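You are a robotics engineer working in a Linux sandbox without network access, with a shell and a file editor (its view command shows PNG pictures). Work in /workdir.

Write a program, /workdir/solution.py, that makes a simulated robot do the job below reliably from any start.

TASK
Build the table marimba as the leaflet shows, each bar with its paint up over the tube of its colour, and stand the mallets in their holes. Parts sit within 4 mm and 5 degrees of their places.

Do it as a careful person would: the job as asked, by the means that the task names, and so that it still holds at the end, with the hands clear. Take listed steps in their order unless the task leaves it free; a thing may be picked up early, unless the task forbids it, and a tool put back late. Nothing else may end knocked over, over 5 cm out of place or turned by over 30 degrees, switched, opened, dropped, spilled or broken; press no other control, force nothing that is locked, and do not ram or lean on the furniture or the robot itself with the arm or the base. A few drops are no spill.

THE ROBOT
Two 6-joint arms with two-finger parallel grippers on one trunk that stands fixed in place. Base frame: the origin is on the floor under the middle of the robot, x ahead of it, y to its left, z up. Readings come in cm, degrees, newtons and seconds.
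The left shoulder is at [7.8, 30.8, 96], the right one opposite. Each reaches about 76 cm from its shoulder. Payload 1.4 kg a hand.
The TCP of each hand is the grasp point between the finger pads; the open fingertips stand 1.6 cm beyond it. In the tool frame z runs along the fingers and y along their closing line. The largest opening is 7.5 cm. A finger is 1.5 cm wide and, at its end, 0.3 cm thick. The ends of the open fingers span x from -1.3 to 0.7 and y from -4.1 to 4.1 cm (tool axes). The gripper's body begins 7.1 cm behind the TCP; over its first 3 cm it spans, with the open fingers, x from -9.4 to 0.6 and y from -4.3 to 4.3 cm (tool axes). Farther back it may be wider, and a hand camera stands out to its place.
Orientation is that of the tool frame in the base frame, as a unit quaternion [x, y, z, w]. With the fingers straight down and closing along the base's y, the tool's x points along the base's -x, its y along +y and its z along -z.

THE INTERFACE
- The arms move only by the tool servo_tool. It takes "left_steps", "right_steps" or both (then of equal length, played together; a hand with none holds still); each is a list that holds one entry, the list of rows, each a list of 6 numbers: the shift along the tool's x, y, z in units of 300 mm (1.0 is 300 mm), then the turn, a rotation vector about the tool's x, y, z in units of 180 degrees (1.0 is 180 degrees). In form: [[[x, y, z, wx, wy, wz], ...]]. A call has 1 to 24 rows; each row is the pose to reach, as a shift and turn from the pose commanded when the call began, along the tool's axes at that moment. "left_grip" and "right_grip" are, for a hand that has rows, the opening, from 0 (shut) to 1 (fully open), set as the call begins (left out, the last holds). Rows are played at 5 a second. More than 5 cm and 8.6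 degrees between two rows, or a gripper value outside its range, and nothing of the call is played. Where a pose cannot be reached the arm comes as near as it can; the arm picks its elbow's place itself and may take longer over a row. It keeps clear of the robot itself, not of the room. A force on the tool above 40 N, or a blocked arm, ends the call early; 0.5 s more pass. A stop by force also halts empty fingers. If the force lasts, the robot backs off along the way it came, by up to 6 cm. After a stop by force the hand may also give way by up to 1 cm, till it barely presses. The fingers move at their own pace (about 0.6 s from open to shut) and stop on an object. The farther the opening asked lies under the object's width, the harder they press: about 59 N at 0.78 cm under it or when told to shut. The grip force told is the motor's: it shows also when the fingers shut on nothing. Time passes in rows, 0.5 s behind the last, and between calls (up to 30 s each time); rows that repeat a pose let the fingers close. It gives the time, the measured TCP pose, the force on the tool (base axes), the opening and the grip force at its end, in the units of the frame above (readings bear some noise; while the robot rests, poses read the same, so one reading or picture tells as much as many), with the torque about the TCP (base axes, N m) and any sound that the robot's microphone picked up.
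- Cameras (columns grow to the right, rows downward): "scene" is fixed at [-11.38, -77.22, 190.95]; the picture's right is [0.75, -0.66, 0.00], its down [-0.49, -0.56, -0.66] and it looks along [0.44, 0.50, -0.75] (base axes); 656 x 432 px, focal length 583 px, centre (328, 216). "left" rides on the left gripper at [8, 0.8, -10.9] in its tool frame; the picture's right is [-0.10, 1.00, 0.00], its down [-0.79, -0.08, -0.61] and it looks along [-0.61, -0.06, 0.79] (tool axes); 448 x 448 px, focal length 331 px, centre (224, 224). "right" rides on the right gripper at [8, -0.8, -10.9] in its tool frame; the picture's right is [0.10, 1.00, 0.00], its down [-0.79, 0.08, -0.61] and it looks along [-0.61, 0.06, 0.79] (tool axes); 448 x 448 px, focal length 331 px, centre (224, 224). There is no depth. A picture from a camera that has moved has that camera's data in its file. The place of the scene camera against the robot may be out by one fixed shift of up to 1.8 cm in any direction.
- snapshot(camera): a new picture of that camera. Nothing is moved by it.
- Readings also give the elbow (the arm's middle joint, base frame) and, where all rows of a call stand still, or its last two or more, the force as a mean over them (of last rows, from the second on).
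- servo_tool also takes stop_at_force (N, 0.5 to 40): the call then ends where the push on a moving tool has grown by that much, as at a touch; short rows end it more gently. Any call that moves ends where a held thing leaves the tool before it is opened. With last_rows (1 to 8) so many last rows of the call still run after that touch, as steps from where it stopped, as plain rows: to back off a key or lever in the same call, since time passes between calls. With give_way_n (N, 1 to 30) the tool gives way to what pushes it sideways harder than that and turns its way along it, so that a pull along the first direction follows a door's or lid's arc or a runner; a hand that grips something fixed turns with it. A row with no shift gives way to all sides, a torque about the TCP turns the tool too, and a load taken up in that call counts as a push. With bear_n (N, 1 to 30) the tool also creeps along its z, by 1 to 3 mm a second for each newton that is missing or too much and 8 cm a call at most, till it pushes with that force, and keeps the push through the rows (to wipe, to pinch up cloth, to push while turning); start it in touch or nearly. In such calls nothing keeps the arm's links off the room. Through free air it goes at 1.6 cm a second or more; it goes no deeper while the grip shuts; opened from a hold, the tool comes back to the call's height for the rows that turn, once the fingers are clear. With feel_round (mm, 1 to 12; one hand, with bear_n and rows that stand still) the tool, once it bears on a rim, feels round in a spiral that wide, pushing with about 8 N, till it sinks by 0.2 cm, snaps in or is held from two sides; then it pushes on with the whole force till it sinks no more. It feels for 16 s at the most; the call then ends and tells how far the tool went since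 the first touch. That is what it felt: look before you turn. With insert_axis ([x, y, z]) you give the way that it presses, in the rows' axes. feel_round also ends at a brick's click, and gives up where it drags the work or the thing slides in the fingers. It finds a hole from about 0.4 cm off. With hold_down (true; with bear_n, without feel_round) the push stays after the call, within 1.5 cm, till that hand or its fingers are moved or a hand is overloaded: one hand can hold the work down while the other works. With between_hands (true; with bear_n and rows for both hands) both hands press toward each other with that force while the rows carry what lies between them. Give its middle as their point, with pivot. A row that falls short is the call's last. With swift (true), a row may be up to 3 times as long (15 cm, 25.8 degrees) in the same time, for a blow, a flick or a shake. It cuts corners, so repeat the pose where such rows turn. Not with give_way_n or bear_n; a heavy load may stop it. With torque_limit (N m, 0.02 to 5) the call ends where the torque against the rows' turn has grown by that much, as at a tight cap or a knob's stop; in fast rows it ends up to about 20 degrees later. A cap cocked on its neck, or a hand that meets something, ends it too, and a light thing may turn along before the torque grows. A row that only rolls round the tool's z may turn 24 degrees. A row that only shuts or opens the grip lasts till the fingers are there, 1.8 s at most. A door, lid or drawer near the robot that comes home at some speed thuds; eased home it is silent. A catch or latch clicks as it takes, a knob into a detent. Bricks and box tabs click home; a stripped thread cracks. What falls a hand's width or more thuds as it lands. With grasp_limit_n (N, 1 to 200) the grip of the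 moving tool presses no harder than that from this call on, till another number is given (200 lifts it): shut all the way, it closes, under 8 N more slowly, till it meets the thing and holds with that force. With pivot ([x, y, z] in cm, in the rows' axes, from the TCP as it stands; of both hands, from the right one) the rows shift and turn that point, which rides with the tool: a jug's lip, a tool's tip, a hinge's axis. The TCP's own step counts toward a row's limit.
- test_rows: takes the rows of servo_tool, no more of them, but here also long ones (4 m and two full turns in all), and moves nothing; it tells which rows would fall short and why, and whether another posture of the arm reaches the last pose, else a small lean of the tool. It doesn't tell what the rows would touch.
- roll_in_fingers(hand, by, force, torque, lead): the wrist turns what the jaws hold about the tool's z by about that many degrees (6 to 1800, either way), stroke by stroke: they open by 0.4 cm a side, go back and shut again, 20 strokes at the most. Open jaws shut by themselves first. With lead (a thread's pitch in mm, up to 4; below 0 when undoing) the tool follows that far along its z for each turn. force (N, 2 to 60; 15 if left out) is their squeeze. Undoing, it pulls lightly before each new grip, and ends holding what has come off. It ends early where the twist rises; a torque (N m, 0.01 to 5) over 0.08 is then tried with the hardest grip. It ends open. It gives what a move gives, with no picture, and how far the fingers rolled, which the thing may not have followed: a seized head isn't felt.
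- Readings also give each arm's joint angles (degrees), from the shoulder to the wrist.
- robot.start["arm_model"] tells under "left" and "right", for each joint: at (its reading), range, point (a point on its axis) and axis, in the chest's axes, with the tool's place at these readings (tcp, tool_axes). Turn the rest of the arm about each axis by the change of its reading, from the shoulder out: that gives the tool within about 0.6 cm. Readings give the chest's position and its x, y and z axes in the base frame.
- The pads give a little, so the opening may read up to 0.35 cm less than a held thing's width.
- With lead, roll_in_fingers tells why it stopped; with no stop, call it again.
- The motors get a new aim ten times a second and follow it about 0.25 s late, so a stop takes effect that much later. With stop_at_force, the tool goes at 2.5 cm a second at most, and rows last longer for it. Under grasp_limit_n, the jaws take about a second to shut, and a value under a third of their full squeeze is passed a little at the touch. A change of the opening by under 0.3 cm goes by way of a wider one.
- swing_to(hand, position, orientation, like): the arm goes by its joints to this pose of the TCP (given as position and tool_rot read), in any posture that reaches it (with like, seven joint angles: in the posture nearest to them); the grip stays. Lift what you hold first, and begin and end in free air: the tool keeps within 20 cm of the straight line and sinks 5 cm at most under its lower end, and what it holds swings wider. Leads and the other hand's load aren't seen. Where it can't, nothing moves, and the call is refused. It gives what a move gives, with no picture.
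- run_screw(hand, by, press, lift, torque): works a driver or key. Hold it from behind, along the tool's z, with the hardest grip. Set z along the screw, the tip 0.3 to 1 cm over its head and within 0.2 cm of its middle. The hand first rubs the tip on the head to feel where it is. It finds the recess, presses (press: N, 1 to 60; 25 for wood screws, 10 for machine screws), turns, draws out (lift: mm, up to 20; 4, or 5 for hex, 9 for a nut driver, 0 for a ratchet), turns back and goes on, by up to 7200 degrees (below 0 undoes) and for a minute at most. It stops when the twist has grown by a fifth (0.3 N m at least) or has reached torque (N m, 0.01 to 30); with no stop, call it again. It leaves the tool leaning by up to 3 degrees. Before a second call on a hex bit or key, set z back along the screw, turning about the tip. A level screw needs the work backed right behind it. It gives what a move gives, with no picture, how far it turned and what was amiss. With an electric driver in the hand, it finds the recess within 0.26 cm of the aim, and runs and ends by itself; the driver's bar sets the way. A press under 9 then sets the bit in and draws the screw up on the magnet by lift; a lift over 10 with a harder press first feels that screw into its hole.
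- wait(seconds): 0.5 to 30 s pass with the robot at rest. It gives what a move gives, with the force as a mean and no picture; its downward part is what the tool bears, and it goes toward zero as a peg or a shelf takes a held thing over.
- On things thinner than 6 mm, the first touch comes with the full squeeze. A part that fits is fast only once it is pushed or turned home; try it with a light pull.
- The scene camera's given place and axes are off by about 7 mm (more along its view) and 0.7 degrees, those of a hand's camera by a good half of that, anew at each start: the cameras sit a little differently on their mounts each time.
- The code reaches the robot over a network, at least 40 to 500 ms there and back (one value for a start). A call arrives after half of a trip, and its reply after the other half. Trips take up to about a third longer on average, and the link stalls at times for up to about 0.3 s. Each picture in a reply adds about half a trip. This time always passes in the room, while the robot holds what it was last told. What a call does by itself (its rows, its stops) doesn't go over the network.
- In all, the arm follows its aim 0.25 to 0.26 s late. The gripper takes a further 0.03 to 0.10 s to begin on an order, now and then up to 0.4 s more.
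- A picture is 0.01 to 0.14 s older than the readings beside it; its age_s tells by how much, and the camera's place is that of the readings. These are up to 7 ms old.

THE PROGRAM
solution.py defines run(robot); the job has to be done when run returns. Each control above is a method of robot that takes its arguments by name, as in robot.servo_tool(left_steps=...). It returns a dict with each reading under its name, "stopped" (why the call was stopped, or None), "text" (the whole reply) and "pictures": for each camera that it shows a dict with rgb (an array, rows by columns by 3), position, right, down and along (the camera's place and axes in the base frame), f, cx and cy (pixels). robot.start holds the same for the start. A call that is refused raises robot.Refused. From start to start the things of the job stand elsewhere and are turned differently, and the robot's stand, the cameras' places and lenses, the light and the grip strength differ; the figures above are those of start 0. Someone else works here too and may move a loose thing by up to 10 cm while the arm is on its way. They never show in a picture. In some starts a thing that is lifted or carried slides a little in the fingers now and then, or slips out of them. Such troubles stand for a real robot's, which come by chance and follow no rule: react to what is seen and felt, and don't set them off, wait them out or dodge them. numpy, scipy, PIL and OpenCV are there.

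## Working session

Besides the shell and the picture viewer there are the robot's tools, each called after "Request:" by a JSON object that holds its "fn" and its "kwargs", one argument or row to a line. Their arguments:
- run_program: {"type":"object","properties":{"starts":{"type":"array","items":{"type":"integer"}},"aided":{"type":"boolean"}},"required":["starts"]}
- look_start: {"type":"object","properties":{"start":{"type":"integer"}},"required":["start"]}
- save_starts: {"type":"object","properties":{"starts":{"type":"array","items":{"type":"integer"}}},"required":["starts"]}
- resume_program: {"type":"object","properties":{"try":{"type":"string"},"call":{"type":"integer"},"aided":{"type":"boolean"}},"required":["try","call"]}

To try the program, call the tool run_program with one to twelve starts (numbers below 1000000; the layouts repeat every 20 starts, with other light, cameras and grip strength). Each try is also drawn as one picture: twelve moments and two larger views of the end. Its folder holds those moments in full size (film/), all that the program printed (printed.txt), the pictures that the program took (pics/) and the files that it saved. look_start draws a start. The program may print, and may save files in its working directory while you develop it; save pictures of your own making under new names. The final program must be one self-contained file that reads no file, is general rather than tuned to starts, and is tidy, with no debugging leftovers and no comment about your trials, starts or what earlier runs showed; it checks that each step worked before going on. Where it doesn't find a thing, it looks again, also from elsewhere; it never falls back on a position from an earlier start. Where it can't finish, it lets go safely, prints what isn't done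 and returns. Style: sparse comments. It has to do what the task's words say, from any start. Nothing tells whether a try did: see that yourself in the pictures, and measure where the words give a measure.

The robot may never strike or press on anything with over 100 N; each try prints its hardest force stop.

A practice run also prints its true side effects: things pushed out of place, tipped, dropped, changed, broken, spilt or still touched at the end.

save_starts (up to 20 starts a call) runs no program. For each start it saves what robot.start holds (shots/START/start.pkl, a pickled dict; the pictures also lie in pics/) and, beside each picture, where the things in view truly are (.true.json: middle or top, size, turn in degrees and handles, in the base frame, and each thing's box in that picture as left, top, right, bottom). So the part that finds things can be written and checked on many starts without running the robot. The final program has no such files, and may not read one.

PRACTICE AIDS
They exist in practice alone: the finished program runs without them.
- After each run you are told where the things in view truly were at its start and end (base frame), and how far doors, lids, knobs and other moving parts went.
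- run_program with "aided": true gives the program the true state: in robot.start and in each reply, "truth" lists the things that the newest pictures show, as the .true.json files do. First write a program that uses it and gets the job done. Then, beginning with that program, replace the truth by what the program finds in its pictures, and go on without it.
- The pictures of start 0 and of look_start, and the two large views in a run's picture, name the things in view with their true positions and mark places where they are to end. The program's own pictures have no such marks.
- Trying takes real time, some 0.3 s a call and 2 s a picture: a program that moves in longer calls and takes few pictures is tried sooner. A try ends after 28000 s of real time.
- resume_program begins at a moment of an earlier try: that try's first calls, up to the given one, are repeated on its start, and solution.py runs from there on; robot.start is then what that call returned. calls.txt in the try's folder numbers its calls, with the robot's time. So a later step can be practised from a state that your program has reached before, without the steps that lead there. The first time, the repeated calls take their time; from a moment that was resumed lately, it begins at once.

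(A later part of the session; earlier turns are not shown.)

```bash
cd /workdir/dev && cat src/f_world.py src/g_motion.py
```

```text
# ---------------------------------------------------------------- seeing

TABLE_TINT = np.array([0.04, 0.03, -0.07], np.float32)
LYING = turn(Y, 90)
STANCES = {'mallet': shift(z=MALLET_LEVEL) @ LYING}


class World:
    def __init__(self, robot):
        self.robot, self.belief = robot, Belief()
        self.arms = [Arm(self.belief, robot.start, name) for name in ('left', 'right')]
        self.table = Node(self.belief, None, shift(z=74.5), spread((0, 0, 1.5), 0))
        self.frame = Thing(self.belief, 'frame', 0, frame_shape())
        self.tubes = [Thing(self.belief, 'tube', k, tube_shape(k)) for k in range(8)]
        self.rails = [Thing(self.belief, 'rail', k, rail_shape()) for k in range(2)]
        self.bars = [Thing(self.belief, 'bar', k, bar_shape(k)) for k in range(8)]
        self.mallets = [Thing(self.belief, 'mallet', k, mallet_shape()) for k in range(2)]
        self.rests = [Thing(self.belief, 'rest', k, rest_shape()) for k in range(2)]
        self.things = [self.frame, *self.tubes, *self.rails, *self.bars, *self.mallets, *self.rests]
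        self.rail_ends = [Thing(self.belief, 'rail', 0, rail_shape([arm.side])) for arm in self.arms]
        self.tints, self.region, self.load = {}, None, None

    def known(self, but=()):
        return [t for t in self.things + self.rail_ends if t.found and t not in but]

    def look(self, arm, wanted=()):
        """Takes a picture and updates all that it shows. Returns the things that it showed for certain."""
        picture = self.robot.snapshot(camera=arm.name)['pictures'][arm.name]
        arm.moved_to(camera_pose(picture) @ inv(arm.mount))
        return self.digest(arm, View(picture), wanted)

    def digest(self, arm, view, wanted):
        self.find_fingers(arm, view)
        self.balance(arm, view)
        seen, eye = [], inv(arm.camera.world())
        shares = {t: view.shows(place(eye @ t.world(), t.shape.edges[::4, 0] if len(t.shape.edges) else t.shape.spots)).mean()
                  for t in self.known()}
        for thing in sorted(shares, key=lambda t: (t is not self.frame, norm((eye @ t.world())[:3, 3]))):
            if shares[thing] > 0.02 and self.measure(arm, view, thing):
                seen.append(thing)
        for thing in wanted:
            if thing not in seen and self.seek(arm, view, thing, seen):
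                seen.append(thing)
        return seen

    def find_fingers(self, arm, view):
        """The fingers in the picture tell where the camera sits on the hand."""
        fingers = finger_shape(arm.opening)
        if arm.fingers_seen < 8 and arm.opening > 4 and not arm.held:
            A, doubt = self.belief.link(arm.hand, arm.camera)
            fit = view.fit(fingers, inv(arm.camera.T), doubt, Solids())
            if fit and fit.edges > 0.45:
                self.belief.learn(A, doubt, fit)
                arm.fingers_seen += 1
        view.fingers = fingers.solids.moved(inv(arm.camera.T), 0.1)
        for points in np.split(fingers.skin, [8, 15, 23, 30]):
            view.cover(place(inv(arm.camera.T), points))
        view.maps.clear()

    def blinds(self, arm, view, thing=None):
        eye = inv(arm.camera.world())
        return Solids.join([view.fingers] + [t.shape.solids.moved(eye @ t.world()) for t in self.known([thing])])

    def on_table(self, arm, view, step, height=0.0):
        """Points of a grid above the table that lie in the picture."""
        x, y = grid(np.arange(26, 86, step), np.arange(-70, 70, step))
        points = np.c_[x, y, np.full(len(x), height)]
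        seen = place(inv(arm.camera.world()) @ self.table.world(), points)
        ok = view.shows(seen) & (norm(seen) < 75)
        return points[ok], seen[ok]

    def balance(self, arm, view):
        """Colours are judged against that of the table."""
        points, seen = self.on_table(arm, view, 1.5)
        seen = seen[(points[:, X] > 36) & (points[:, X] < 76) & (abs(points[:, Y]) < 48)]
        seen = seen[~self.blinds(arm, view).hide(seen)]
        if len(seen) > 60 or arm.name not in self.tints:
            samples = view.image[view.index(seen)] if len(seen) > 60 else view.image[view.free > 0]
            self.tints[arm.name] = np.median(np.log(samples), 0) - TABLE_TINT
        view.tint = self.tints[arm.name]

    def believable(self, fit):
        return bool(fit and fit.length > 15 and fit.surprise < 40 and fit.edges + 0.1 * min(fit.colour, 0) > 0.36 + 1.2 / fit.length ** 0.5)

    def convincing(self, thing, fit):
        return (self.believable(fit) and fit.length > 45 and fit.spots >= 0.3 * len(thing.shape.spots) and fit.colour > 0
                and fit.paint > 0 and fit.edges + 0.2 * fit.colour > 0.55 + 2.2 / fit.length ** 0.5)

    def measure(self, arm, view, thing):
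        A, doubt = self.belief.link(thing, arm.camera)
        fit = view.fit(thing.shape, inv(arm.camera.world()) @ thing.world(), doubt, self.blinds(arm, view, thing))
        if self.believable(fit):
            self.belief.learn(A, doubt, fit)
            return fit

    def guesses(self, arm, view, thing, stance, seen):
        """The few poses on the table at which the thing's colours fit the picture best."""
        camera = inv(self.table.world()) @ arm.camera.world()
        shape, round_one = thing.shape, thing.kind == 'tube'
        points = self.on_table(arm, view, 0.5 if round_one else 0.8, shape.spots[:, Z].max() if round_one else 0)[0]
        points = points[norm(points - camera[:3, 3]) < (70 if thing is self.frame else 55)]
        if not len(points):
            return []
        taken = Solids.join([t.shape.fences.moved(inv(self.table.world()) @ t.world()) for t in seen if t.kind == thing.kind])
        x, y, _ = points[taken.distance((points * [1, 1, 0] + stance[:3, 3] + [0, 0, 0.3])[:, None], 0) > 1].T
        grow = 7 if thing is self.frame else 1
        yaws = {'frame': np.arange(-40, 41, 4), 'tube': [0], 'rail': np.arange(-90, 90, 2), 'mallet': np.arange(0, 360, 6)}
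        yaws = yaws.get(thing.kind, np.arange(-90, 90, 6))
        facing = np.arctan2(y - camera[Y, 3], x - camera[X, 3]) / RAD * round_one
        places = inv(camera) @ shift(x, y) @ turn(Z, facing)
        spots = np.arange(len(shape.spots))
        if round_one:
            spots = spots[~shape.solids.moved(shift(15, 0, -25)).hide(shape.spots + [15, 0, -25])]
        rare = spots[shape.colours[spots] == shape.colours[0]] if thing.kind != 'frame' else spots
        stances = turn(Z, yaws) @ stance
        scores = np.zeros((len(yaws), len(x)), np.float32)
        for k, T in enumerate(stances):
            few = np.nonzero(view.colour_score(shape, rare[::max(1, len(rare) // 4)], places @ T, grow) > 0.5)[0]
            scores[k, few] = view.colour_score(shape, spots, places[few] @ T, grow) + 0.3 * view.colour_score(shape, spots, places[few] @ T).clip(0)
        best = []
        while len(best) < 3 and scores.max(initial=0) > 0.3 * len(spots):
            k, i = np.unravel_index(scores.argmax(), scores.shape)
            best.append(camera @ places[i] @ stances[k])
            scores[:, np.hypot(x - x[i], y - y[i]) < 2] = 0
        return best

    def seek(self, arm, view, thing, seen):
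        """Looks for the thing anywhere on the table."""
        eye = inv(arm.camera.world())
        others = Solids.join([view.fingers] + [t.shape.solids.moved(eye @ t.world()) for t in seen])
        before = thing.parent, thing.T, thing.found, self.belief.P.copy()
        best = None
        for T in self.guesses(arm, view, thing, STANCES.get(thing.kind, np.eye(4)), seen):
            thing.set_on(self.table, T, (3, 3, 0.03), (0.2, 0.2, 0 if thing.kind == 'tube' else 10))
            A, doubt = self.belief.link(thing, arm.camera)
            fit = view.fit(thing.shape, eye @ thing.world(), doubt, others, seeded=True)
            if self.convincing(thing, fit):
                twin = [t for t in self.known([thing]) if t.kind == thing.kind
                        and norm(t.world()[:3, 3] - (thing.world() @ exp(fit.twist))[:3, 3]) < 1.5]
                if not twin and (best is None or fit.edges + fit.colour > best[1].edges + best[1].colour):
                    best = T, fit
        thing.parent, thing.T, thing.found, self.belief.P = before
        if best:
            thing.set_on(self.table, best[0], (3, 3, 0.03), (0.2, 0.2, 0 if thing.kind == 'tube' else 10))
            self.belief.learn(*self.belief.link(thing, arm.camera), best[1])
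            return best[1]


# ---------------------------------------------------------------- moving

class Trouble(Exception):
    """A step did not work as planned."""


def eased(count):
    t = np.arange(1, count + 1) / count
    return (t + t * t * (3 - 2 * t)) / 2


def gap_between(A, B):
    d = log(inv(A) @ B)
    return norm(d[..., :3]), norm(d[..., 3:])


class Rig(World):
    def play(self, moves, grips=None):
        """Plays commanded poses, {arm: stack}. Returns False if the robot stopped short."""
        length = max(map(len, moves.values()))
        ways = {arm: np.concatenate([[arm.command], way] + [way[-1:]] * (length - len(way))) for arm, way in moves.items()}
        splits = np.ceil(np.max([np.array(gap_between(w[:-1], w[1:])) / [[4.6], [8]] for w in ways.values()], (0, 1)) + 1e-6)
        ways = {arm: np.concatenate([between(a, b, np.arange(1, n + 1) / n) for a, b, n in zip(w, w[1:], splits)])
                for arm, w in ways.items()}
        for rows in np.array_split(np.arange(int(splits.sum())), np.ceil(splits.sum() / 24)):
            call = {arm.name + '_steps': [(log(inv(arm.command) @ way[rows]) / np.repeat([30, 180], 3)).tolist()]
                    for arm, way in ways.items()}
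            call.update({arm.name + '_grip': float(np.clip(w / FULL_OPENING, 0, 1)) for arm, w in (grips or {}).items()})
            reply = self.robot.servo_tool(**call)
            short = bool(reply['stopped']) or 'as far as' in reply['text'] or 'now the measured' in reply['text']
            for arm in self.arms:
                arm.read(reply)
                if arm in ways:
                    arm.command = tool_pose(reply, arm.name) if short else ways[arm][rows[-1]]
            if short:
                return False
        return True

    def follow(self, paths, grips=None, free=False):
        """Follows paths of true joint angles, {arm: stack}; free, if they end touching nothing."""
        if not self.play({arm: arm.commands(path) for arm, path in paths.items()}, grips):
            raise Trouble('an arm was stopped on its way')
        for arm, path in paths.items():
            if free and arm.held:
                arm.trim(path[-1])

    def glide(self, goals, pace=1.5, free=False):
        """Moves hands along straight lines, through one goal or a list of them."""
        goals = {arm: np.concatenate([[arm.pose()], np.reshape(g, (-1, 4, 4))]) for arm, g in goals.items()}
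        counts = np.max([np.array(gap_between(g[:-1], g[1:])) / [[pace], [3 * pace]] for g in goals.values()], (0, 1))
        paths = {}
        for arm, g in goals.items():
            paths[arm], room = arm.solve(np.concatenate([between(a, b, eased(int(n) + 1)) for a, b, n in zip(g, g[1:], counts)]))
            if room.min() < min(0, arm.solve(g[0])[1] - 0.5):
                raise Trouble(f'the {arm.name} arm cannot reach that far')
        self.follow(paths, free=free)

    def grip(self, grips):
        self.play({arm: np.array([arm.command] * 3) for arm in grips}, grips)

    def obstacles(self, but=()):
        things = [t for t in self.known(but) if not any(t is arm.held for arm in self.arms)]
        return Solids.join([t.shape.fences.moved(t.world()) for t in things])

    def clearance(self, arm, poses, obstacles, opening=None, load=None, ground=1):
        """The gap between the arm, with its load, and all else, at each hand pose."""
        centres, radii = arm.balls(poses, opening)
        if load:
            points = load.shape.outline(np.array([99.0, 0, 0]))[0][::5]
            centres = np.concatenate([centres, place(poses @ load.T, points)], 1)
            radii = np.r_[radii, np.zeros(len(points))]
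        return np.minimum(obstacles.distance(centres, radii), ground * ((centres[..., Z] - radii).min(1) - self.table.T[Z, 3]))

    def apart(self, arm, poses, other_pose=None):
        """The gap to the other arm."""
        other = self.arms[arm is self.arms[0]]
        mine, theirs = arm.balls(poses), other.balls((other.pose() if other_pose is None else other_pose).reshape(-1, 4, 4))
        a, b = np.nonzero(mine[1])[0], np.nonzero(theirs[1])[0]
        return (norm(mine[0][:, a, None] - theirs[0][:, None, b]) - mine[1][a, None] - theirs[1][b]).min((1, 2))

    def raised(self, arm, T, height):
        """The pose lifted to a height, and drawn in toward the shoulder as far as the reach demands."""
        inward = unit((arm.base - T)[:3, 3] * [1, 1, 0])
        poses = shift(*(np.outer([0, 1, 2, 4, 6, 9, -3, -6], inward) + [0, 0, max(height - T[Z, 3], 0)]).T) @ T
        ok = arm.solve(poses)[1] > 1
        return poses[ok.argmax()] if ok.any() else T

    def route(self, arm, goal, opening=None):
        """The lowest path of joint angles to the goal that keeps clear of everything, or None."""
        start, obstacles, best = arm.pose(), self.obstacles(), (-0.4, None)
        opening = max(arm.opening, opening or 0)
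        ends = self.clearance(arm, np.array([start, goal]), obstacles, opening, arm.held)
        low = min(start[Z, 3], goal[Z, 3])
        for height in [0, *np.arange(low + 2.5, 112, 2.5)]:
            up, over = self.raised(arm, start, height), self.raised(arm, goal, height)
            legs = [arm.solve(between(a, b, np.linspace(0, 1, 2 + int(gap_between(a, b)[0]))))[0] for a, b in ((start, up), (over, goal))]
            count = int(max(gap_between(up, over)[0] * 1.2, abs(legs[1][0] - legs[0][-1]).max() / 2)) + 2
            path = np.r_[legs[0], np.linspace(legs[0][-1], legs[1][0], count), legs[1]]
            poses = arm.at(path)
            steps = np.array(gap_between(poses[:-1], poses[1:]))
            way = np.r_[0, np.cumsum(np.maximum(steps[0], steps[1] / 2))]
            wanted = np.minimum(2.2, np.minimum(ends[0] + 0.3 * np.maximum(way - 3, 0), ends[1] + 0.3 * np.maximum(way[-1] - way - 3, 0)))
            spare = min((self.clearance(arm, poses, obstacles, opening, arm.held) - wanted).min(), self.apart(arm, poses).min() - 2)
            if spare > best[0]:
                slow = np.minimum(np.minimum(way, way[-1] - way) / 5 + 0.4, 1)
                time = np.r_[0, np.cumsum(np.diff(way) / slow[1:])] + 1e-9 * np.arange(len(way))
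                rows = int(time[-1] / 3.2) + 1
                best = spare, np.array([np.interp(np.arange(1, rows + 1) / rows * time[-1], time, q) for q in path.T]).T
            if spare > -0.15:
                break
        return best[1]

    def travel(self, arm, goal, opening=None):
        path = self.route(arm, goal, opening) if arm.solve(goal)[1] > 0 else None
        if path is None:
            raise Trouble(f'no free way for the {arm.name} arm')
        self.follow({arm: path}, None if opening is None else {arm: opening}, free=True)

    def park(self, arm):
        goal = shift(30, 42 * arm.side, 100) @ reaching(15 * arm.side, 0)
        if gap_between(arm.pose(), goal)[0] > 5:
            self.travel(arm, goal)

    def take_turn(self, arm):
        self.park(self.arms[arm is self.arms[0]])

    def view_from(self, arm, x, y, z, tilt, wanted=(), swing=0.0):
        self.take_turn(arm)
        heading = np.arctan2(y - arm.base[Y, 3], x - arm.base[X, 3]) / RAD * 0.6 + swing
        poses = shift(x, y, z) @ reaching(heading, np.arange(tilt, 60))
        self.travel(arm, poses[(arm.solve(poses)[1] > 4).argmax()], 0)
        return self.look(arm, wanted)

    def peek(self, point, distance, wanted, swing=0.0):
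        """Looks at a point from a distance, with the arm that can do so best."""
        heading, tilt = grid(np.arange(-60, 61, 15), np.arange(-30, 41, 10))
        obstacles, best = self.obstacles(), (0, None, None)
        for arm in self.arms:
            to_point = point - arm.base[:3, 3]
            attitudes = reaching(np.arctan2(to_point[Y], to_point[X]) / RAD + heading, tilt)
            poses = shift(*point) @ attitudes @ shift(*-place(arm.mount, [0, -0.2 * distance, distance]))
            scores = np.minimum(arm.solve(poses)[1] / 10, 1) * (self.clearance(arm, poses, obstacles, 0, ground=0.5) > 2)
            scores *= 1 - abs(heading - swing) / 200 - abs(tilt + 10) / 150 - norm(arm.pose()[:3, 3] - point) / 400
            if scores.max() > best[0]:
                best = scores.max(), arm, poses[scores.argmax()]
        if best[1] is None:
            return []
        self.take_turn(best[1])
        self.travel(best[1], best[2], 0)
        return self.look(best[1], wanted)

    def search(self, thing):
        """Looks for the thing, first round where it was last."""
        if thing.parent:
            for distance, swing in ((26, 0), (34, 40), (34, -40)):
                if thing in self.peek(thing.world()[:3, 3], distance, [thing], swing):
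                    return
        thing.found = False
        for view in sum(self.viewpoints(), []):
            if thing in self.view_from(*view, [thing]):
                return
        raise Trouble(f'the {thing.name} is nowhere to be seen')

    def missing(self):
        return [t for t in self.things if not t.found]

    def viewpoints(self):
        """Arms and hand places (x, y, z, tilt) that together show the table, the most telling ones first."""
        x0, y0 = self.frame.T[:2, 3] if self.frame.found else (62, 3)
        rounds = (((-10, 14, 97, 10), (-24, 10, 95, -5), (-26, 36, 97, -5), (-10, 35, 94, 5)),
                  ((-31, 20, 94, -12), (-30, 46, 94, -12), (-18, 50, 96, 0), (-18, 25, 97, 0), (-4, 28, 95, 20), (-18, 0, 99, 0)),
                  ((-12, 48, 100, 15), (-33, 33, 101, -15), (-32, 4, 98, -15), (-8, 5, 100, 25), (-22, 56, 102, 0)))
        return [[(arm, x0 + x, y0 + y * arm.side, z, tilt) for arm in self.arms[::-1] for x, y, z, tilt in views] for views in rounds]

    def survey(self):
        for arm in self.arms:
            self.digest(arm, View(self.robot.start['pictures'][arm.name]), [])
        self.view_from(self.arms[1], 47, -9, 100, 5, [self.frame])
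        first, *later = self.viewpoints()
        for view in first:
            self.view_from(*view, self.missing())
        for view in later[0][::-1] + later[1]:
            if self.missing():
                self.view_from(*view, self.missing())
```

```bash
cd /workdir/dev && cat src/h_hands.py
```

```text
# ---------------------------------------------------------------- planning grips

Plan = namedtuple('Plan', 'score arm hold goal')
Options = namedtuple('Options', 'pose ease turn')
WIDTHS = {'tube': 2 * COLLAR_RADIUS, 'bar': BAR_WIDTH, 'mallet': 1.0, 'rail': 0.3}
OPENINGS = {'tube': 5.6, 'bar': 5.2, 'mallet': 3.0, 'rail': 2.2}


def likenesses(thing):
    """The turns that leave the thing looking the same."""
    return turn(Z, np.arange(0, 360, 180 if thing.kind in ('bar', 'rail') else 10))


def tip_drop(tilt):
    """How far the lowest point of the fingers lies under the TCP."""
    return 1.6 * np.cos(tilt * RAD) + 0.55 * abs(np.sin(tilt * RAD))


def holds(thing):
    """Hand poses in the thing's frame, and what speaks against each."""
    if thing.kind == 'tube':
        tilt = np.arange(0, 63, 4.0)
        return shift(z=TUBE_HEIGHT[thing.number] - COLLAR / 2 + 0.1) @ reaching(0, tilt) @ shift(z=-0.9), abs(tilt - 25) / 100
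    if thing.kind == 'bar':
        tilt, back = grid(np.arange(0, 51, 5.0), np.arange(0, BAR_LENGTH[thing.number] / 2 - 2, 1.25))
        return shift(-back, 0, 0.2 + tip_drop(tilt)) @ reaching(0, tilt), abs(tilt - 25) / 100 + back / 25
    tilt, low = grid(np.arange(64, 92, 4.0), [0, 1.5, 3])
    return shift(z=-low) @ reaching(0, tilt) @ shift(z=-0.5), (tilt - 64) / 60 + abs(low - 1.5) / 30


def pin_holds(side):
    heading, tilt = grid(np.arange(-45, 46, 7.5), np.arange(16, 68, 3.0))
    on_pin = shift(0, side * END_PIN, FELT_TOP + 0.3 + tip_drop(tilt)) @ turn(Z, heading) @ shift(-0.8 * np.sin(tilt * RAD))
    return on_pin @ reaching(0, tilt), abs(tilt - 30) / 150 + abs(heading) / 300


class Planner(Rig):
    def ease(self, arm, poses, obstacles, opening, ground=5):
        """From 0 to 1: how well the arm can work at each pose; below 0 where it cannot."""
        flat = poses.reshape(-1, 4, 4)
        q, room = arm.solve(flat)
        score = np.minimum(np.minimum(room, arm.solve(shift(z=2.5) @ flat)[1] + 1) / 12 - 0.1, 1)
        i = np.nonzero(score > 0)[0]
        if len(i):
            gaps = np.min([self.clearance(arm, shift(z=up) @ flat[i], obstacles, opening, ground=ground) for up in (0, 1.5)], 0)
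            score[i] = np.minimum(score[i], gaps / 0.8 - 0.1) * (1 - abs(q[i, 4:]).sum(1) / 1500)
        return score.reshape(poses.shape[:-2])

    def options(self, thing, T, obstacles, opening, lift=0.0):
        """For each arm and hold: how well it suits the thing at a pose, and which likeness of the thing suits it best."""
        alike = likenesses(thing)
        slope = abs((T @ alike)[:, Z, Y])
        alike = alike[slope < slope.min() + 0.1]
        poses = (shift(z=lift) @ T @ alike)[:, None] @ holds(thing)[0]
        ease = np.array([self.ease(arm, poses, obstacles, opening) for arm in self.arms])
        return Options(T, ease.max(1), alike[ease.argmax(1)])

    def link(self, thing, here, there):
        """The best way to take the thing at one pose and to let go of it at another; its score is below 0 if there is none."""
        grips, costs = holds(thing)
        least = np.minimum(here.ease, there.ease)
        scores = np.where(least > 0, least * (1 + 0.1 * (here.ease + there.ease) - costs), -1)
        k = np.unravel_index(scores.argmax(), scores.shape)
        return Plan(scores[k], self.arms[k[0]], here.turn[k] @ grips[k[1]], there.pose @ there.turn[k] @ inv(here.turn[k]))

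    def free_spots(self, thing, obstacles):
        """Poses on the table with room all round, in the part of it where the job's things lay."""
        x, y, yaw = grid(np.arange(30, 62, 2.0), np.arange(-60, 70, 2.0), np.arange(-90, 90, 15) if thing.kind == 'bar' else [0])
        poses = self.table.world() @ shift(x, y) @ turn(Z, yaw)
        points = place(poses, thing.shape.edges[::8, 0])
        inside = (points[..., :2] @ self.region[:, :2].T + self.region[:, 2]).max((1, 2)) < 0
        return poses[inside][obstacles.distance(points[inside], 0) > 1.6]

    def stopover(self, thing, here, there, obstacles, keep_free):
        """The best first step to a spot on the table from which the thing can go on to its place."""
        spots, best = self.free_spots(thing, Solids.join([obstacles, keep_free])), Plan(-1, None, None, None)
        grips = holds(thing)[0][::3]
        sides = turn(Z, [0, 180] if thing.kind == 'bar' else [-60, -30, 0, 30, 60])
        reach = np.array([arm.solve((spots[:, None] @ sides)[:, :, None] @ grips)[1].max(1).clip(0, 20) / 20 for arm in self.arms])
        promise = np.minimum(*[(reach * o.ease[:, None, ::3].clip(0)).max((0, 2)) for o in (here, there)])
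        detour = (norm(spots[:, :3, 3] - here.pose[:3, 3]) + norm(spots[:, :3, 3] - there.pose[:3, 3])) / 400
        for k in np.argsort(-promise * (1 - detour) * RANDOM.uniform(0.7, 1, len(spots)))[:40]:
            between_them = self.options(thing, spots[k], obstacles, OPENINGS[thing.kind])
            first = self.link(thing, here, between_them)
            score = min(first.score, self.link(thing, between_them, there).score) * (1 - detour[k])
            if score > best.score:
                best = first._replace(score=score)
        return best

    def pin_plan(self, rail, goal):
        """Holds on the rail's end pins for both hands."""
        obstacles, plans = self.obstacles([rail]), []
        for arm in self.arms:
            grips, costs = pin_holds(arm.side)
            here, there = (self.ease(arm, T @ grips, obstacles, OPENINGS['rail']) for T in (rail.world(), goal))
            least = np.minimum(here, there)
            scores = np.where(least > 0, least * (1 + 0.1 * (here + there) - costs), -1)
            plans.append(Plan(scores.max(), arm, grips[scores.argmax()], goal))
        return plans


# ---------------------------------------------------------------- taking and putting

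Seat = namedtuple('Seat', 'pose entry release')  # in the frame; the heights over it at which the part enters and is let go


def seat_of(kind, k):
    if kind == 'tube':
        return Seat(shift(0, SLOT_Y[k], SHELF_TOP + COLLAR - TUBE_HEIGHT[k]), TUBE_HEIGHT[k] - COLLAR, 1.6)
    if kind == 'bar':
        return Seat(shift(0, SLOT_Y[k], BOARD_TOP + FELT_TOP), PIN_TOP - FELT_TOP, 1.0)
    side = 1 - 2 * k
    if kind == 'rail':
        slant = np.arctan2(DOWEL_X[1] - DOWEL_X[-1], 2 * BOARD_Y) / RAD
        return Seat(shift(side * (DOWEL_X[1] + DOWEL_X[-1]) / 2, 0, BOARD_TOP) @ turn(Z, -side * slant), DOWEL_TOP - BOARD_TOP, 0.0)
    return Seat(shift(0, side * BOARD_Y, BOARD_TOP + MALLET_HALF - MALLET_DEPTH), MALLET_DEPTH, 0.0)


class Hands(Planner):
    def hover(self, arm, T, height):
        """The pose raised by the height, or by as much of it as the arm can reach."""
        poses = shift(z=np.linspace(height, 0, 9)) @ T
        return poses[(arm.solve(poses)[1] > 1).argmax()]

    def watch(self, arm, thing):
        """Looks, and makes sure that the thing is about where it was."""
        before = thing.world()
        if thing not in self.look(arm, [] if arm.held else [thing]):
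            raise Trouble(f'the {thing.name} is not in sight')
        if gap_between(before, thing.world())[0] > 1.5:
            raise Trouble(f'the {thing.name} has moved')

    def inspect(self, arms):
        """Makes sure that the hands still hold their things, and measures how."""
        for arm in arms:
            if abs(arm.opening - WIDTHS[arm.held.kind] + 0.15) > 0.35:
                raise Trouble(f'the {arm.held.name} is not between the fingers')
            arm.held.slide((0.04, 0.01, 0.04), 0.7 if arm.held.kind == 'rail' else (0.15, 0.7, 0.15))
            self.watch(arm, arm.held)

    def take(self, thing, plans):
        self.load = thing
        if len(plans) == 1:
            self.take_turn(plans[0].arm)
        for plan in plans:
            self.travel(plan.arm, self.hover(plan.arm, thing.world() @ plan.hold, 5), OPENINGS[thing.kind])
        thing.nudge(0.3, 0 if thing.kind == 'tube' else 1)
        for height, pace in ((2.2, 1.5), (0.9, 1), (0, 0.5)):
            for plan in plans:
                self.watch(plan.arm, thing)
            self.glide({plan.arm: shift(z=height) @ thing.world() @ plan.hold for plan in plans}, pace)
        self.grip({plan.arm: 0 for plan in plans})
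        there, thing.found = thing.world(), False
        for plan, held in zip(plans, self.rail_ends if thing.kind == 'rail' else [thing]):
            askew = log(inv(plan.arm.pose()) @ there @ plan.hold) * [1, 0, 1, thing.kind == 'rail', 1, thing.kind == 'rail']
            held.set_on(plan.arm.hand, exp(askew) @ inv(plan.hold), 0, 0)
            held.slide((0.2, 0.1, 0.2), (1.5, 3, 1.5))
            plan.arm.held = held
        self.glide({plan.arm: self.hover(plan.arm, plan.arm.pose(), 2) for plan in plans}, 1)
        self.inspect([plan.arm for plan in plans])

    def lower(self, arms, seat, heights, pace, offsets=(0, 0), free=False):
        poses = self.frame.world() @ shift(*np.transpose(offsets), np.array(heights)) @ seat.pose
        self.glide({arm: poses @ inv(arm.held.T) for arm in arms}, pace, free)

    def misses(self, arms, seat):
        """From where the held things' holes or tips belong to where they are, in the frame's axes."""
        return np.concatenate([place(inv(self.frame.world()) @ a.held.world(), a.held.shape.probes) - place(seat.pose, a.held.shape.probes)
                               for a in arms])

    def insert(self, arms, seat):
        """Lines the part up over its seat by sight and lowers it, till it goes in."""
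        for attempt in range(8):
            self.frame.nudge(0.05, 0.1)
            for height in (1.1, 0.7, 0.6, 0.6):
                self.lower(arms, seat, seat.entry + height, 1, free=True)
                self.inspect(arms)
                say('  hover', height, self.misses(arms, seat).ravel())
                if height < 1 and norm(self.misses(arms, seat)[:, :2]).max() < 0.16:
                    break
            self.lower(arms, seat, [seat.entry + 0.3, seat.entry - 0.7], 0.25)
            self.inspect(arms)
            say('  DOWN', arms[0].held.name, attempt, (self.misses(arms, seat) - [0, 0, seat.entry]).ravel(), [a.force for a in arms])
            if self.misses(arms, seat)[:, Z].max() > seat.entry - 0.35:
                self.lower(arms, seat, seat.entry - 0.7, 0.3, np.r_[ring(0.25, 0, 6)[:, :2], [[0, 0]]])
                self.inspect(arms)
                say('  WIGGLE', (self.misses(arms, seat) - [0, 0, seat.entry]).ravel(), [a.force for a in arms])
            if self.misses(arms, seat)[:, Z].max() < seat.entry - 0.35:
                self.lower(arms, seat, seat.release, 0.6)
                say('  DEEP', self.misses(arms, seat).ravel(), [a.force for a in arms])
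                return
        raise Trouble(f'the {arms[0].held.name} does not go in')

    def let_go(self, thing, arms, parent, T, move, rotate):
        """Opens the hands and draws them back. The thing is expected at a pose on its parent."""
        self.grip({arm: WIDTHS[thing.kind] + (0.9 if thing.kind == 'bar' else 1.3) for arm in arms})
        for arm in arms:
            arm.held.found, arm.held, arm.sag = False, None, SAG
        thing.set_on(parent, T, move, rotate)
        self.glide({arm: self.raised(arm, arm.pose() @ shift(z=-5 if thing.kind == 'mallet' else -2.5), arm.pose()[Z, 3] + 2.5) for arm in arms})

    def carry(self, arm, goal):
        self.travel(arm, self.hover(arm, goal @ inv(arm.held.T), 1.8))
        arm.held.slide(0.1, 1)
        self.inspect([arm])

    def set_down(self, thing, plan):
        if not plan.arm.held:
            self.take(thing, [plan])
        self.carry(plan.arm, plan.goal)
        self.glide({plan.arm: shift(z=0.6) @ plan.goal @ inv(thing.T)})
        self.inspect([plan.arm])
        self.glide({plan.arm: shift(z=-0.1) @ plan.goal @ inv(thing.T)}, 0.4)
        here = inv(self.table.world()) @ plan.goal
        here[:2, 3] = thing.world()[:2, 3]
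        self.let_go(thing, [plan.arm], self.table, here, (0.3, 0.3, 0.03), (0.2, 0.2, 0 if thing.kind == 'tube' else 2))
        self.watch(plan.arm, thing)

    def lift_over(self, goal):
        """Carries a rail in both hands to its place, high enough to pass the dowels."""
        start = self.rail_ends[0].world()
        top = shift(z=DOWEL_TOP - BOARD_TOP + 1.5) @ goal
        up = shift(-1, 0, top[Z, 3] - start[Z, 3]) @ start
        way = np.concatenate([between(a, b, eased(int(gap_between(a, b)[0] / 1.5) + 1)) for a, b in ((start, up), (up, top))])
        fade = np.linspace(1, 0, len(way))
        paths = {arm: arm.solve(way @ exp(np.outer(fade, log(inv(start) @ arm.held.world()))) @ inv(arm.held.T))[0] for arm in self.arms}
        self.follow(paths, free=True)
        self.inspect(self.arms)

    def fit_in(self, thing, plans, seat):
        arms = [plan.arm for plan in plans]
        seat = seat._replace(pose=inv(self.frame.world()) @ plans[0].goal)
        self.take(thing, plans)
        if thing.kind == 'rail':
            self.lift_over(self.frame.world() @ seat.pose)
        else:
            self.carry(arms[0], self.frame.world() @ shift(z=seat.entry) @ seat.pose)
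        self.insert(arms, seat)
        self.frame.nudge(0.1, 0.2)
        self.let_go(thing, arms, self.frame, seat.pose, (0.08, 0.08, 0.6), (1.5, 1.5, 0.3 * (thing.kind in ('bar', 'rail'))))
        for arm in arms:
            self.watch(arm, thing)
        say('RESULT', thing.name, log(inv(seat.pose) @ thing.T))
```

```bash
cd /workdir/dev && cat src/i_job.py hooks.py lg.sh
```

```text
# ---------------------------------------------------------------- the job

GOOD, FAIR = 0.55, 0.15  # scores of plans
EASY_REACH, NEAR_REACH = 66, 42


def toward(arm, point):
    """The level direction from a point to the arm's shoulder, and the distance."""
    way = (arm.base[:3, 3] - point) * [1, 1, 0]
    return unit(way), norm(way)


class Builder(Hands):
    def steps(self):
        """The leaflet's steps, each a list of seats with the parts that can fill them."""
        tubes, bars = ([(seat_of(t.kind, t.number), [t]) for t in parts] for parts in (self.tubes, self.bars))
        rails, mallets = ([(seat_of(t.kind, t.number), parts) for t in parts] for parts in (self.rails, self.mallets))
        return tubes[:4], tubes[4:], rails[:1], rails[1:], bars[:4], bars[4:], mallets

    def sits(self, thing, seat):
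        if not thing.found or thing.parent is not self.frame:
            return False
        miss = place(thing.T, thing.shape.probes)[:, None] - place(seat.pose, thing.shape.probes)
        return norm(miss).min(0).max() < 0.35 and lean_of(thing.T) < 4.5

    def open_seats(self, step):
        """The seats of a step that are still empty, each with a part for it."""
        return [(seat, thing) for seat, parts in step if not any(self.sits(t, seat) for t in parts)
                for thing in parts if not any(self.sits(thing, s) for s, _ in sum(self.steps(), []))]

    def draw_in(self):
        """Draws an end of the frame nearer if the far rail's place would be hard to reach."""
        for arm in self.arms:
            excess = toward(arm, place(self.frame.world() @ seat_of('rail', 0).pose, [0, arm.side * END_PIN, 0]))[1] - EASY_REACH
            if excess < 1.5:
                continue
            hold = shift(-4 - 0.4 * arm.side, BOARD_Y * arm.side, BOARD_TOP - 0.8 + tip_drop(40)) @ reaching(0, 40)
            self.take_turn(arm)
            self.travel(arm, shift(z=3.5) @ self.frame.world() @ hold, 4.0)
            for height in (1.5, 0):
                self.watch(arm, self.frame)
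                self.glide({arm: shift(z=height) @ self.frame.world() @ hold}, 0.7)
            self.grip({arm: 0})
            pivot = shift(0, -BOARD_Y * arm.side)
            swing = pivot @ turn(Z, arm.side * min(1.2 * excess + 0.5, 6.5) / (2 * BOARD_Y) / RAD) @ inv(pivot)
            self.glide({arm: self.frame.world() @ swing @ hold}, 0.5)
            self.grip({arm: 4.0})
            self.frame.T = self.frame.T @ swing
            self.frame.nudge(1, 2.5)
            self.glide({arm: shift(z=4) @ arm.pose()})
            self.search(self.frame)

    def nearest_arm(self, thing):
        return min(self.arms, key=lambda arm: toward(arm, thing.world()[:3, 3])[1])

    def lane(self, thing):
        """The poses that a thing on the table would pass if it were dragged to within easy reach."""
        way, distance = toward(self.nearest_arm(thing), thing.world()[:3, 3])
        return shift(*np.outer(np.arange(0, max(distance - NEAR_REACH - 4, 1), 2), way).T) @ thing.world()

    def lanes(self, but):
        bars = [t for t in self.known([but]) if t.kind == 'bar' and t.parent is self.table]
        return Solids.join([t.shape.fences.moved(T) for t in bars for T in self.lane(t)[::2]])

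    def in_the_way(self, thing):
        """The loose part in the thing's lane that lies nearest to the robot."""
        points = place(self.lane(thing), thing.shape.edges[::4, 0])
        loose = [t for t in self.known([thing, self.frame, *self.rests]) if t.parent is self.table and t.kind in ('bar', 'tube')]
        arm = self.nearest_arm(thing)
        loose = [t for t in loose if t.shape.fences.moved(t.world()).distance(points, 0).min() < 1
                 and toward(arm, t.world()[:3, 3])[1] < toward(arm, thing.world()[:3, 3])[1]]
        return min(loose, key=lambda t: toward(arm, t.world()[:3, 3])[1], default=None)

    def stroke(self, bar):
        """The hold for shut fingertips on one end of the bar, and the way to draw it."""
        arm, obstacles, best = self.nearest_arm(bar), self.obstacles([bar]), (0, None, None)
        heading, tilt, roll = grid([-20, 0, 20], np.arange(25, 66, 5), [-90, -45, 0, 45, 90])
        for end, side in zip(*grid([1, -1], [0, 15, -15])):
            point = place(bar.world(), [end * (BAR_LENGTH[bar.number] / 2 - 2), 0, BAR_TOP])
            way, distance = toward(arm, point)
            poses = reaching(np.arctan2(-way[Y], -way[X]) / RAD + heading, tilt) @ turn(Z, roll)
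            tips = place(poses, np.r_[FINGER[2:5], FINGER[2:5] * [1, -1, 1]])
            poses = shift(*(point - tips[np.arange(len(tips)), tips[..., Z].argmin(1)]).T) @ poses
            way = place(turn(Z, side), way) * np.clip(distance - NEAR_REACH, 4, 13)
            room = obstacles.distance(place(shift(*np.outer([0.3, 0.6, 1], way).T) @ bar.world(), bar.shape.edges[::6, 0]), 0).min()
            scores = np.min([self.ease(arm, shift(*way * t) @ poses, obstacles, 0, ground=1.2) for t in (0, 0.5, 1)], 0)
            scores *= (1 - abs(roll) / 400 - abs(tilt - 35) / 150 - abs(side) / 200) * np.clip(0.5 + room / 3, 0.1, 1)
            if scores.max() > best[0]:
                best = scores.max(), inv(bar.world()) @ poses[scores.argmax()], way
        if not best[0]:
            raise Trouble(f'the {bar.name} is out of reach')
        say('  stroke', best[0], best[2], arm.solve(bar.world() @ best[1]))
        return arm, best[1], best[2]

    def drag(self, bar):
        arm, hold, way = self.stroke(bar)
        self.load = bar
        self.take_turn(arm)
        self.travel(arm, self.hover(arm, bar.world() @ hold, 3), 0)
        bar.nudge(0.3, 1)
        self.watch(arm, bar)
        self.glide({arm: shift(z=1) @ bar.world() @ hold}, 1)
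        self.look(arm)
        pressed = shift(z=-0.6) @ bar.world() @ hold
        self.glide({arm: pressed}, 0.4)
        self.glide({arm: shift(*way) @ pressed}, 0.8)
        self.glide({arm: shift(z=4) @ arm.pose()})
        bar.set_on(self.table, shift(*0.6 * way) @ bar.T, (3, 3, 0.03), (0.2, 0.2, 30))
        bar.found = False
        self.search(bar)

    def weigh(self, thing, seat):
        obstacles = self.obstacles([thing])
        return (self.options(thing, thing.world(), obstacles, OPENINGS[thing.kind]),
                self.options(thing, self.frame.world() @ seat.pose, obstacles, WIDTHS[thing.kind] + 0.3, seat.release))

    def plans(self, thing, seat):
        if thing.kind == 'rail':
            return self.pin_plan(thing, self.frame.world() @ seat.pose)
        return [self.link(thing, *self.weigh(thing, seat))]

    def shift_toward(self, thing, seat, least):
        """One step on the table that makes the thing easier to mount than a score; False if there is none."""
        here, there = self.weigh(thing, seat)
        far = toward(self.nearest_arm(thing), thing.world()[:3, 3])[1] > NEAR_REACH + 4
        draggable = thing.kind == 'bar' and thing.parent is self.table
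        if here.ease.max() > 0:
            plan = self.stopover(thing, here, there, self.obstacles([thing]), self.lanes(thing))
            if plan.score > max(least, 0.3 if draggable and far else 0):
                self.set_down(thing, plan)
                return True
        if not draggable or least > 0.3 and not far:
            return False
        blocker = self.in_the_way(thing)
        if blocker:
            return self.shift_toward(blocker, seat_of(blocker.kind, blocker.number), 0)
        self.drag(thing)
        return True

    def advance(self, jobs):
        """Does the easiest thing that brings a part nearer to its seat."""
        for thing in [self.frame] + [thing for _, thing in jobs]:
            if not thing.found:
                self.search(thing)
        choices = [(self.plans(thing, seat), seat, thing) for seat, thing in jobs]
        plans, seat, thing = max(choices, key=lambda c: max(min(p.score for p in c[0]), 0) - c[2].world()[X, 3] / 200)
        score = min(p.score for p in plans)
        if score < GOOD and thing.kind in ('tube', 'bar') and self.shift_toward(thing, seat, score + 0.15):
            return
        if score < 0:
            raise Trouble(f'no way to mount the {thing.name}')
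        self.fit_in(thing, plans, seat)

    def recover(self):
        """Gets the hands empty and clear, and finds the part that was being moved."""
        holding, thing = [arm for arm in self.arms if arm.held], self.load
        if holding:
            raise RuntimeError('still holding')
        for arm in self.arms:
            self.glide({arm: self.raised(arm, arm.pose(), arm.pose()[Z, 3] + 3)})
        if thing:
            self.search(thing)

    def build(self):
        self.survey()
        self.region = ConvexHull(np.concatenate([place(t.world(), t.shape.skin)[:, :2] for t in self.known()])).equations
        listing(self)
        self.draw_in()
        for step in self.steps():
            troubles = 0
            for _ in range(40):
                if not self.open_seats(step):
                    break
                try:
                    self.advance(self.open_seats(step))
                except Trouble:
                    troubles += 1
                    if troubles > 3:
                        raise
                    self.recover()


def run(robot):
    builder = Builder(robot)
    try:
        builder.build()
    except (Trouble, robot.Refused) as trouble:
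        print('Stopped:', trouble)
    for arm in builder.arms:
        builder.park(arm)
    left = [thing.name for step in builder.steps() for _, thing in builder.open_seats(step)]
    print('Not in place: ' + ', '.join(left) if left else 'The marimba is built.')
# ================= development hooks (not part of the final program)
import pickle as _pk, time as _tm, os as _os, traceback as _tb
np.set_printoptions(suppress=True, precision=2, linewidth=220)
DEV = dict(calls=0, pics=0, t=0, f=None)
def say(*a):
    if DEV['f'] is None: DEV['f'] = open('log.txt', 'a', buffering=1)
    print(f"[{DEV['calls']} t={DEV['t']:.0f}]", *a, file=DEV['f'])
def get_state(w):
    ix = {id(n): k for k, n in enumerate(w.belief.nodes)}
    def enc(v): return ('node', ix[id(v)]) if id(v) in ix else ('val', v)
    def st(o): return {k: enc(v) for k, v in o.__dict__.items() if k not in ('belief', 'shape', 'slot')}
    return _pk.dumps(dict(P=w.belief.P, nodes=[st(n) for n in w.belief.nodes], arms=[st(a) for a in w.arms], extra={k: getattr(w, k) for k in ('tints', 'region') if hasattr(w, k)}))
def set_state(w, s):
    s = _pk.loads(s); n = len(s['P']); w.belief.P[:] = 0; w.belief.P[:n, :n] = s['P']
    for o, d in list(zip(w.belief.nodes, s['nodes'])) + list(zip(w.arms, s['arms'])):
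        for k, (kind, v) in d.items(): setattr(o, k, w.belief.nodes[v] if kind == 'node' else v)
    w.__dict__.update(s['extra'])
class Spy:
    def __init__(s, robot): s.r = robot; s.start = robot.start; s.Refused = robot.Refused; s.last = None
    def __getattr__(s, name):
        def call(**kw):
            r = getattr(s.r, name)(**kw); DEV['calls'] += 1; DEV['t'] = r.get('t', DEV['t']); s.last = r
            if name == 'snapshot': DEV['pic'] = r['pictures'][kw['camera']]; DEV['truth'] = r.get('truth')
            else:
                DEV['reply'] = r
                for l in r['text'].split('\n'):
                    if l and not (l.startswith(('t:', 'left_', 'right_', 'chest')) or 'joints allow' in l): say('   >>', l)
            return r
        return call
_digest, _measure, _seek, _fit, _follow = World.digest, World.measure, World.seek, View.fit, Rig.follow
def _f(s, shape, T, doubt, others, seeded=False):
    f = _fit(s, shape, T, doubt, others, seeded); s.__dict__.setdefault('fits', []).append((shape, T, f, seeded)); return f
View.fit = _f
def fits_text(w, view, seen):
    names = {id(t.shape): ('+' if t in seen else '-') + t.name for t in w.things + w.rail_ends}
    return ' | '.join(f"{'?' * sd}{names.get(id(s), 'fing')} {f.length:.0f} e{f.edges:.2f} c{f.colour:.1f}/{f.paint:.1f}/{f.spots} s{f.surprise:.0f}" for s, T, f, sd in view.__dict__.get('fits', []) if f and (not sd or f.edges > .5))
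def _d(w, arm, view, wanted):
    if DEV.get('offline'): return _digest(w, arm, view, wanted)
    _os.makedirs('st', exist_ok=True); n = DEV['pics']; DEV['pics'] += 1; before = get_state(w); t0 = _tm.process_time(); p0 = arm.pose()
    seen = _digest(w, arm, view, wanted)
    pic = dict(DEV.get('pic') or w.robot.start['pictures'][arm.name]); pic['rgb'] = cv2.imencode('.png', pic['rgb'])[1]
    _pk.dump(dict(before=before, after=get_state(w), arm=arm.name, pic=pic, wanted=[w.things.index(t) for t in wanted], seen=[(w.things + w.rail_ends).index(t) for t in seen], truth=DEV.get('truth'), calls=DEV['calls']), open(f'st/{n}.pkl', 'wb'))
    say(f'PIC {n} {arm.name} at', arm.pose()[:3, 3], 'corr', log(inv(p0) @ arm.pose()), f'{_tm.process_time() - t0:.1f}s', fits_text(w, view, seen))
    return seen
World.digest = _d
def _fo(w, paths, grips=None, **o):
    q0 = {a: a.joints.true() for a in paths}
    ok = False
    try: _follow(w, paths, grips, **o); ok = True
    finally: _mv(w, paths, q0, ok)
def _mv(w, paths, q0, ok):
    for a, p in paths.items():
        g = a.at(p[-1]); last = p[-1] - (p[-2] if len(p) > 1 else q0[a])
        say(f'mv {a.name} n={len(p)} to', g[:3, 3], 'err', a.pose()[:3, 3] - g[:3, 3], 'dq', a.joints.true() - p[-1], 'last', last, 'F', a.force, 'w', a.opening, '' if ok else 'SHORT')
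Rig.follow = _fo
def checkpoint(w, tag):
    _os.makedirs('ck', exist_ok=True); _pk.dump(get_state(w), open(f"ck/{DEV['calls']}.pkl", 'wb')); say('CHECKPOINT', DEV['calls'], tag)
def resume(w, folder):
    """restores the checkpoint whose arm readings match robot.start"""
    import glob
    best = None
    for f in glob.glob(folder + '/ck/*.pkl'):
        s = _pk.load(open(f, 'rb')); set_state(w, s)
        d = sum(abs(a.joints.q - inverse(a.base, tool_pose(w.robot.start, a.name))[0]).sum() for a in w.arms)
        if best is None or d < best[0]: best = (d, f, s)
    set_state(w, best[2]); DEV['calls'] = int(_os.path.basename(best[1])[:-4]); say('RESUMED', best[:2])
    for a in w.arms: a.read(w.robot.start)
def listing(w):
    for t in w.things:
        T = t.world(); say('   ', t.name, t.found, T[:3, 3], 'yaw %.1f' % yaw_of(T))
    for a in w.arms: say('   ', a.name, 'off', a.joints.offset, 'cam', log(inv(a.mount) @ a.camera.T), 'sd', np.sqrt(np.diag(a.hand.belief.P)[a.joints.slot]))
    say('    table', w.table.T[2, 3])
def traced(cls, name, show=lambda *a, **k: ''):
    f = getattr(cls, name)
    def g(w, *a, **k):
        say(name.upper(), show(*a, **k))
        try: return f(w, *a, **k)
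        except Trouble as e:
            if not hasattr(e, 'told'): e.told = 1; say('TROUBLE', e, [f'{x.name}:{x.lineno}' for x in _tb.extract_tb(e.__traceback__) if x.name != 'g'])
            raise
    setattr(cls, name, g)
def _pl(p): return f'{p.arm.name} score {p.score:.2f} tilt {180 - lean_of(p.hold):.0f} hold {p.hold[:3, 3]} goal {p.goal[:3, 3]} yaw {yaw_of(p.goal):.0f}'
traced(Builder, 'fit_in', lambda t, ps, seat: f'{t.name} at {t.world()[:3, 3]} ' + ' & '.join(map(_pl, ps)))
traced(Builder, 'set_down', lambda t, p: f'{t.name} at {t.world()[:3, 3]} yaw {yaw_of(t.world()):.0f} ' + _pl(p))
traced(Builder, 'drag', lambda t, *a: f'{t.name} at {t.world()[:3, 3]} yaw {yaw_of(t.world()):.0f}')
traced(Builder, 'search', lambda t: t.name)
traced(Builder, 'draw_in'); traced(Builder, 'recover')
_adv = Builder.advance
def _a(w, *a):
    checkpoint(w, 'advance')
    try: return _adv(w, *a)
    except Trouble as e:
        if not hasattr(e, 'told'): say('TROUBLE', e)
        raise
Builder.advance = _a
_run = run
def run(robot):
    try: _run(Spy(robot))
    except Exception: say(_tb.format_exc()); print(_tb.format_exc()[-300:])
#!/bin/bash
# lg.sh PREFIX [pattern]
for d in /workdir/runs/$1*; do echo == $(basename $d); grep -E "${2:-FIT_IN|SET_DOWN|DRAG|SEARCH|DRAW|TROUBLE|>>|Error|WIGG}" $d/log.txt | sed 's/np.float64//g; s/array//g; s/  */ /g' | cut -c1-${3:-150}; done
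```

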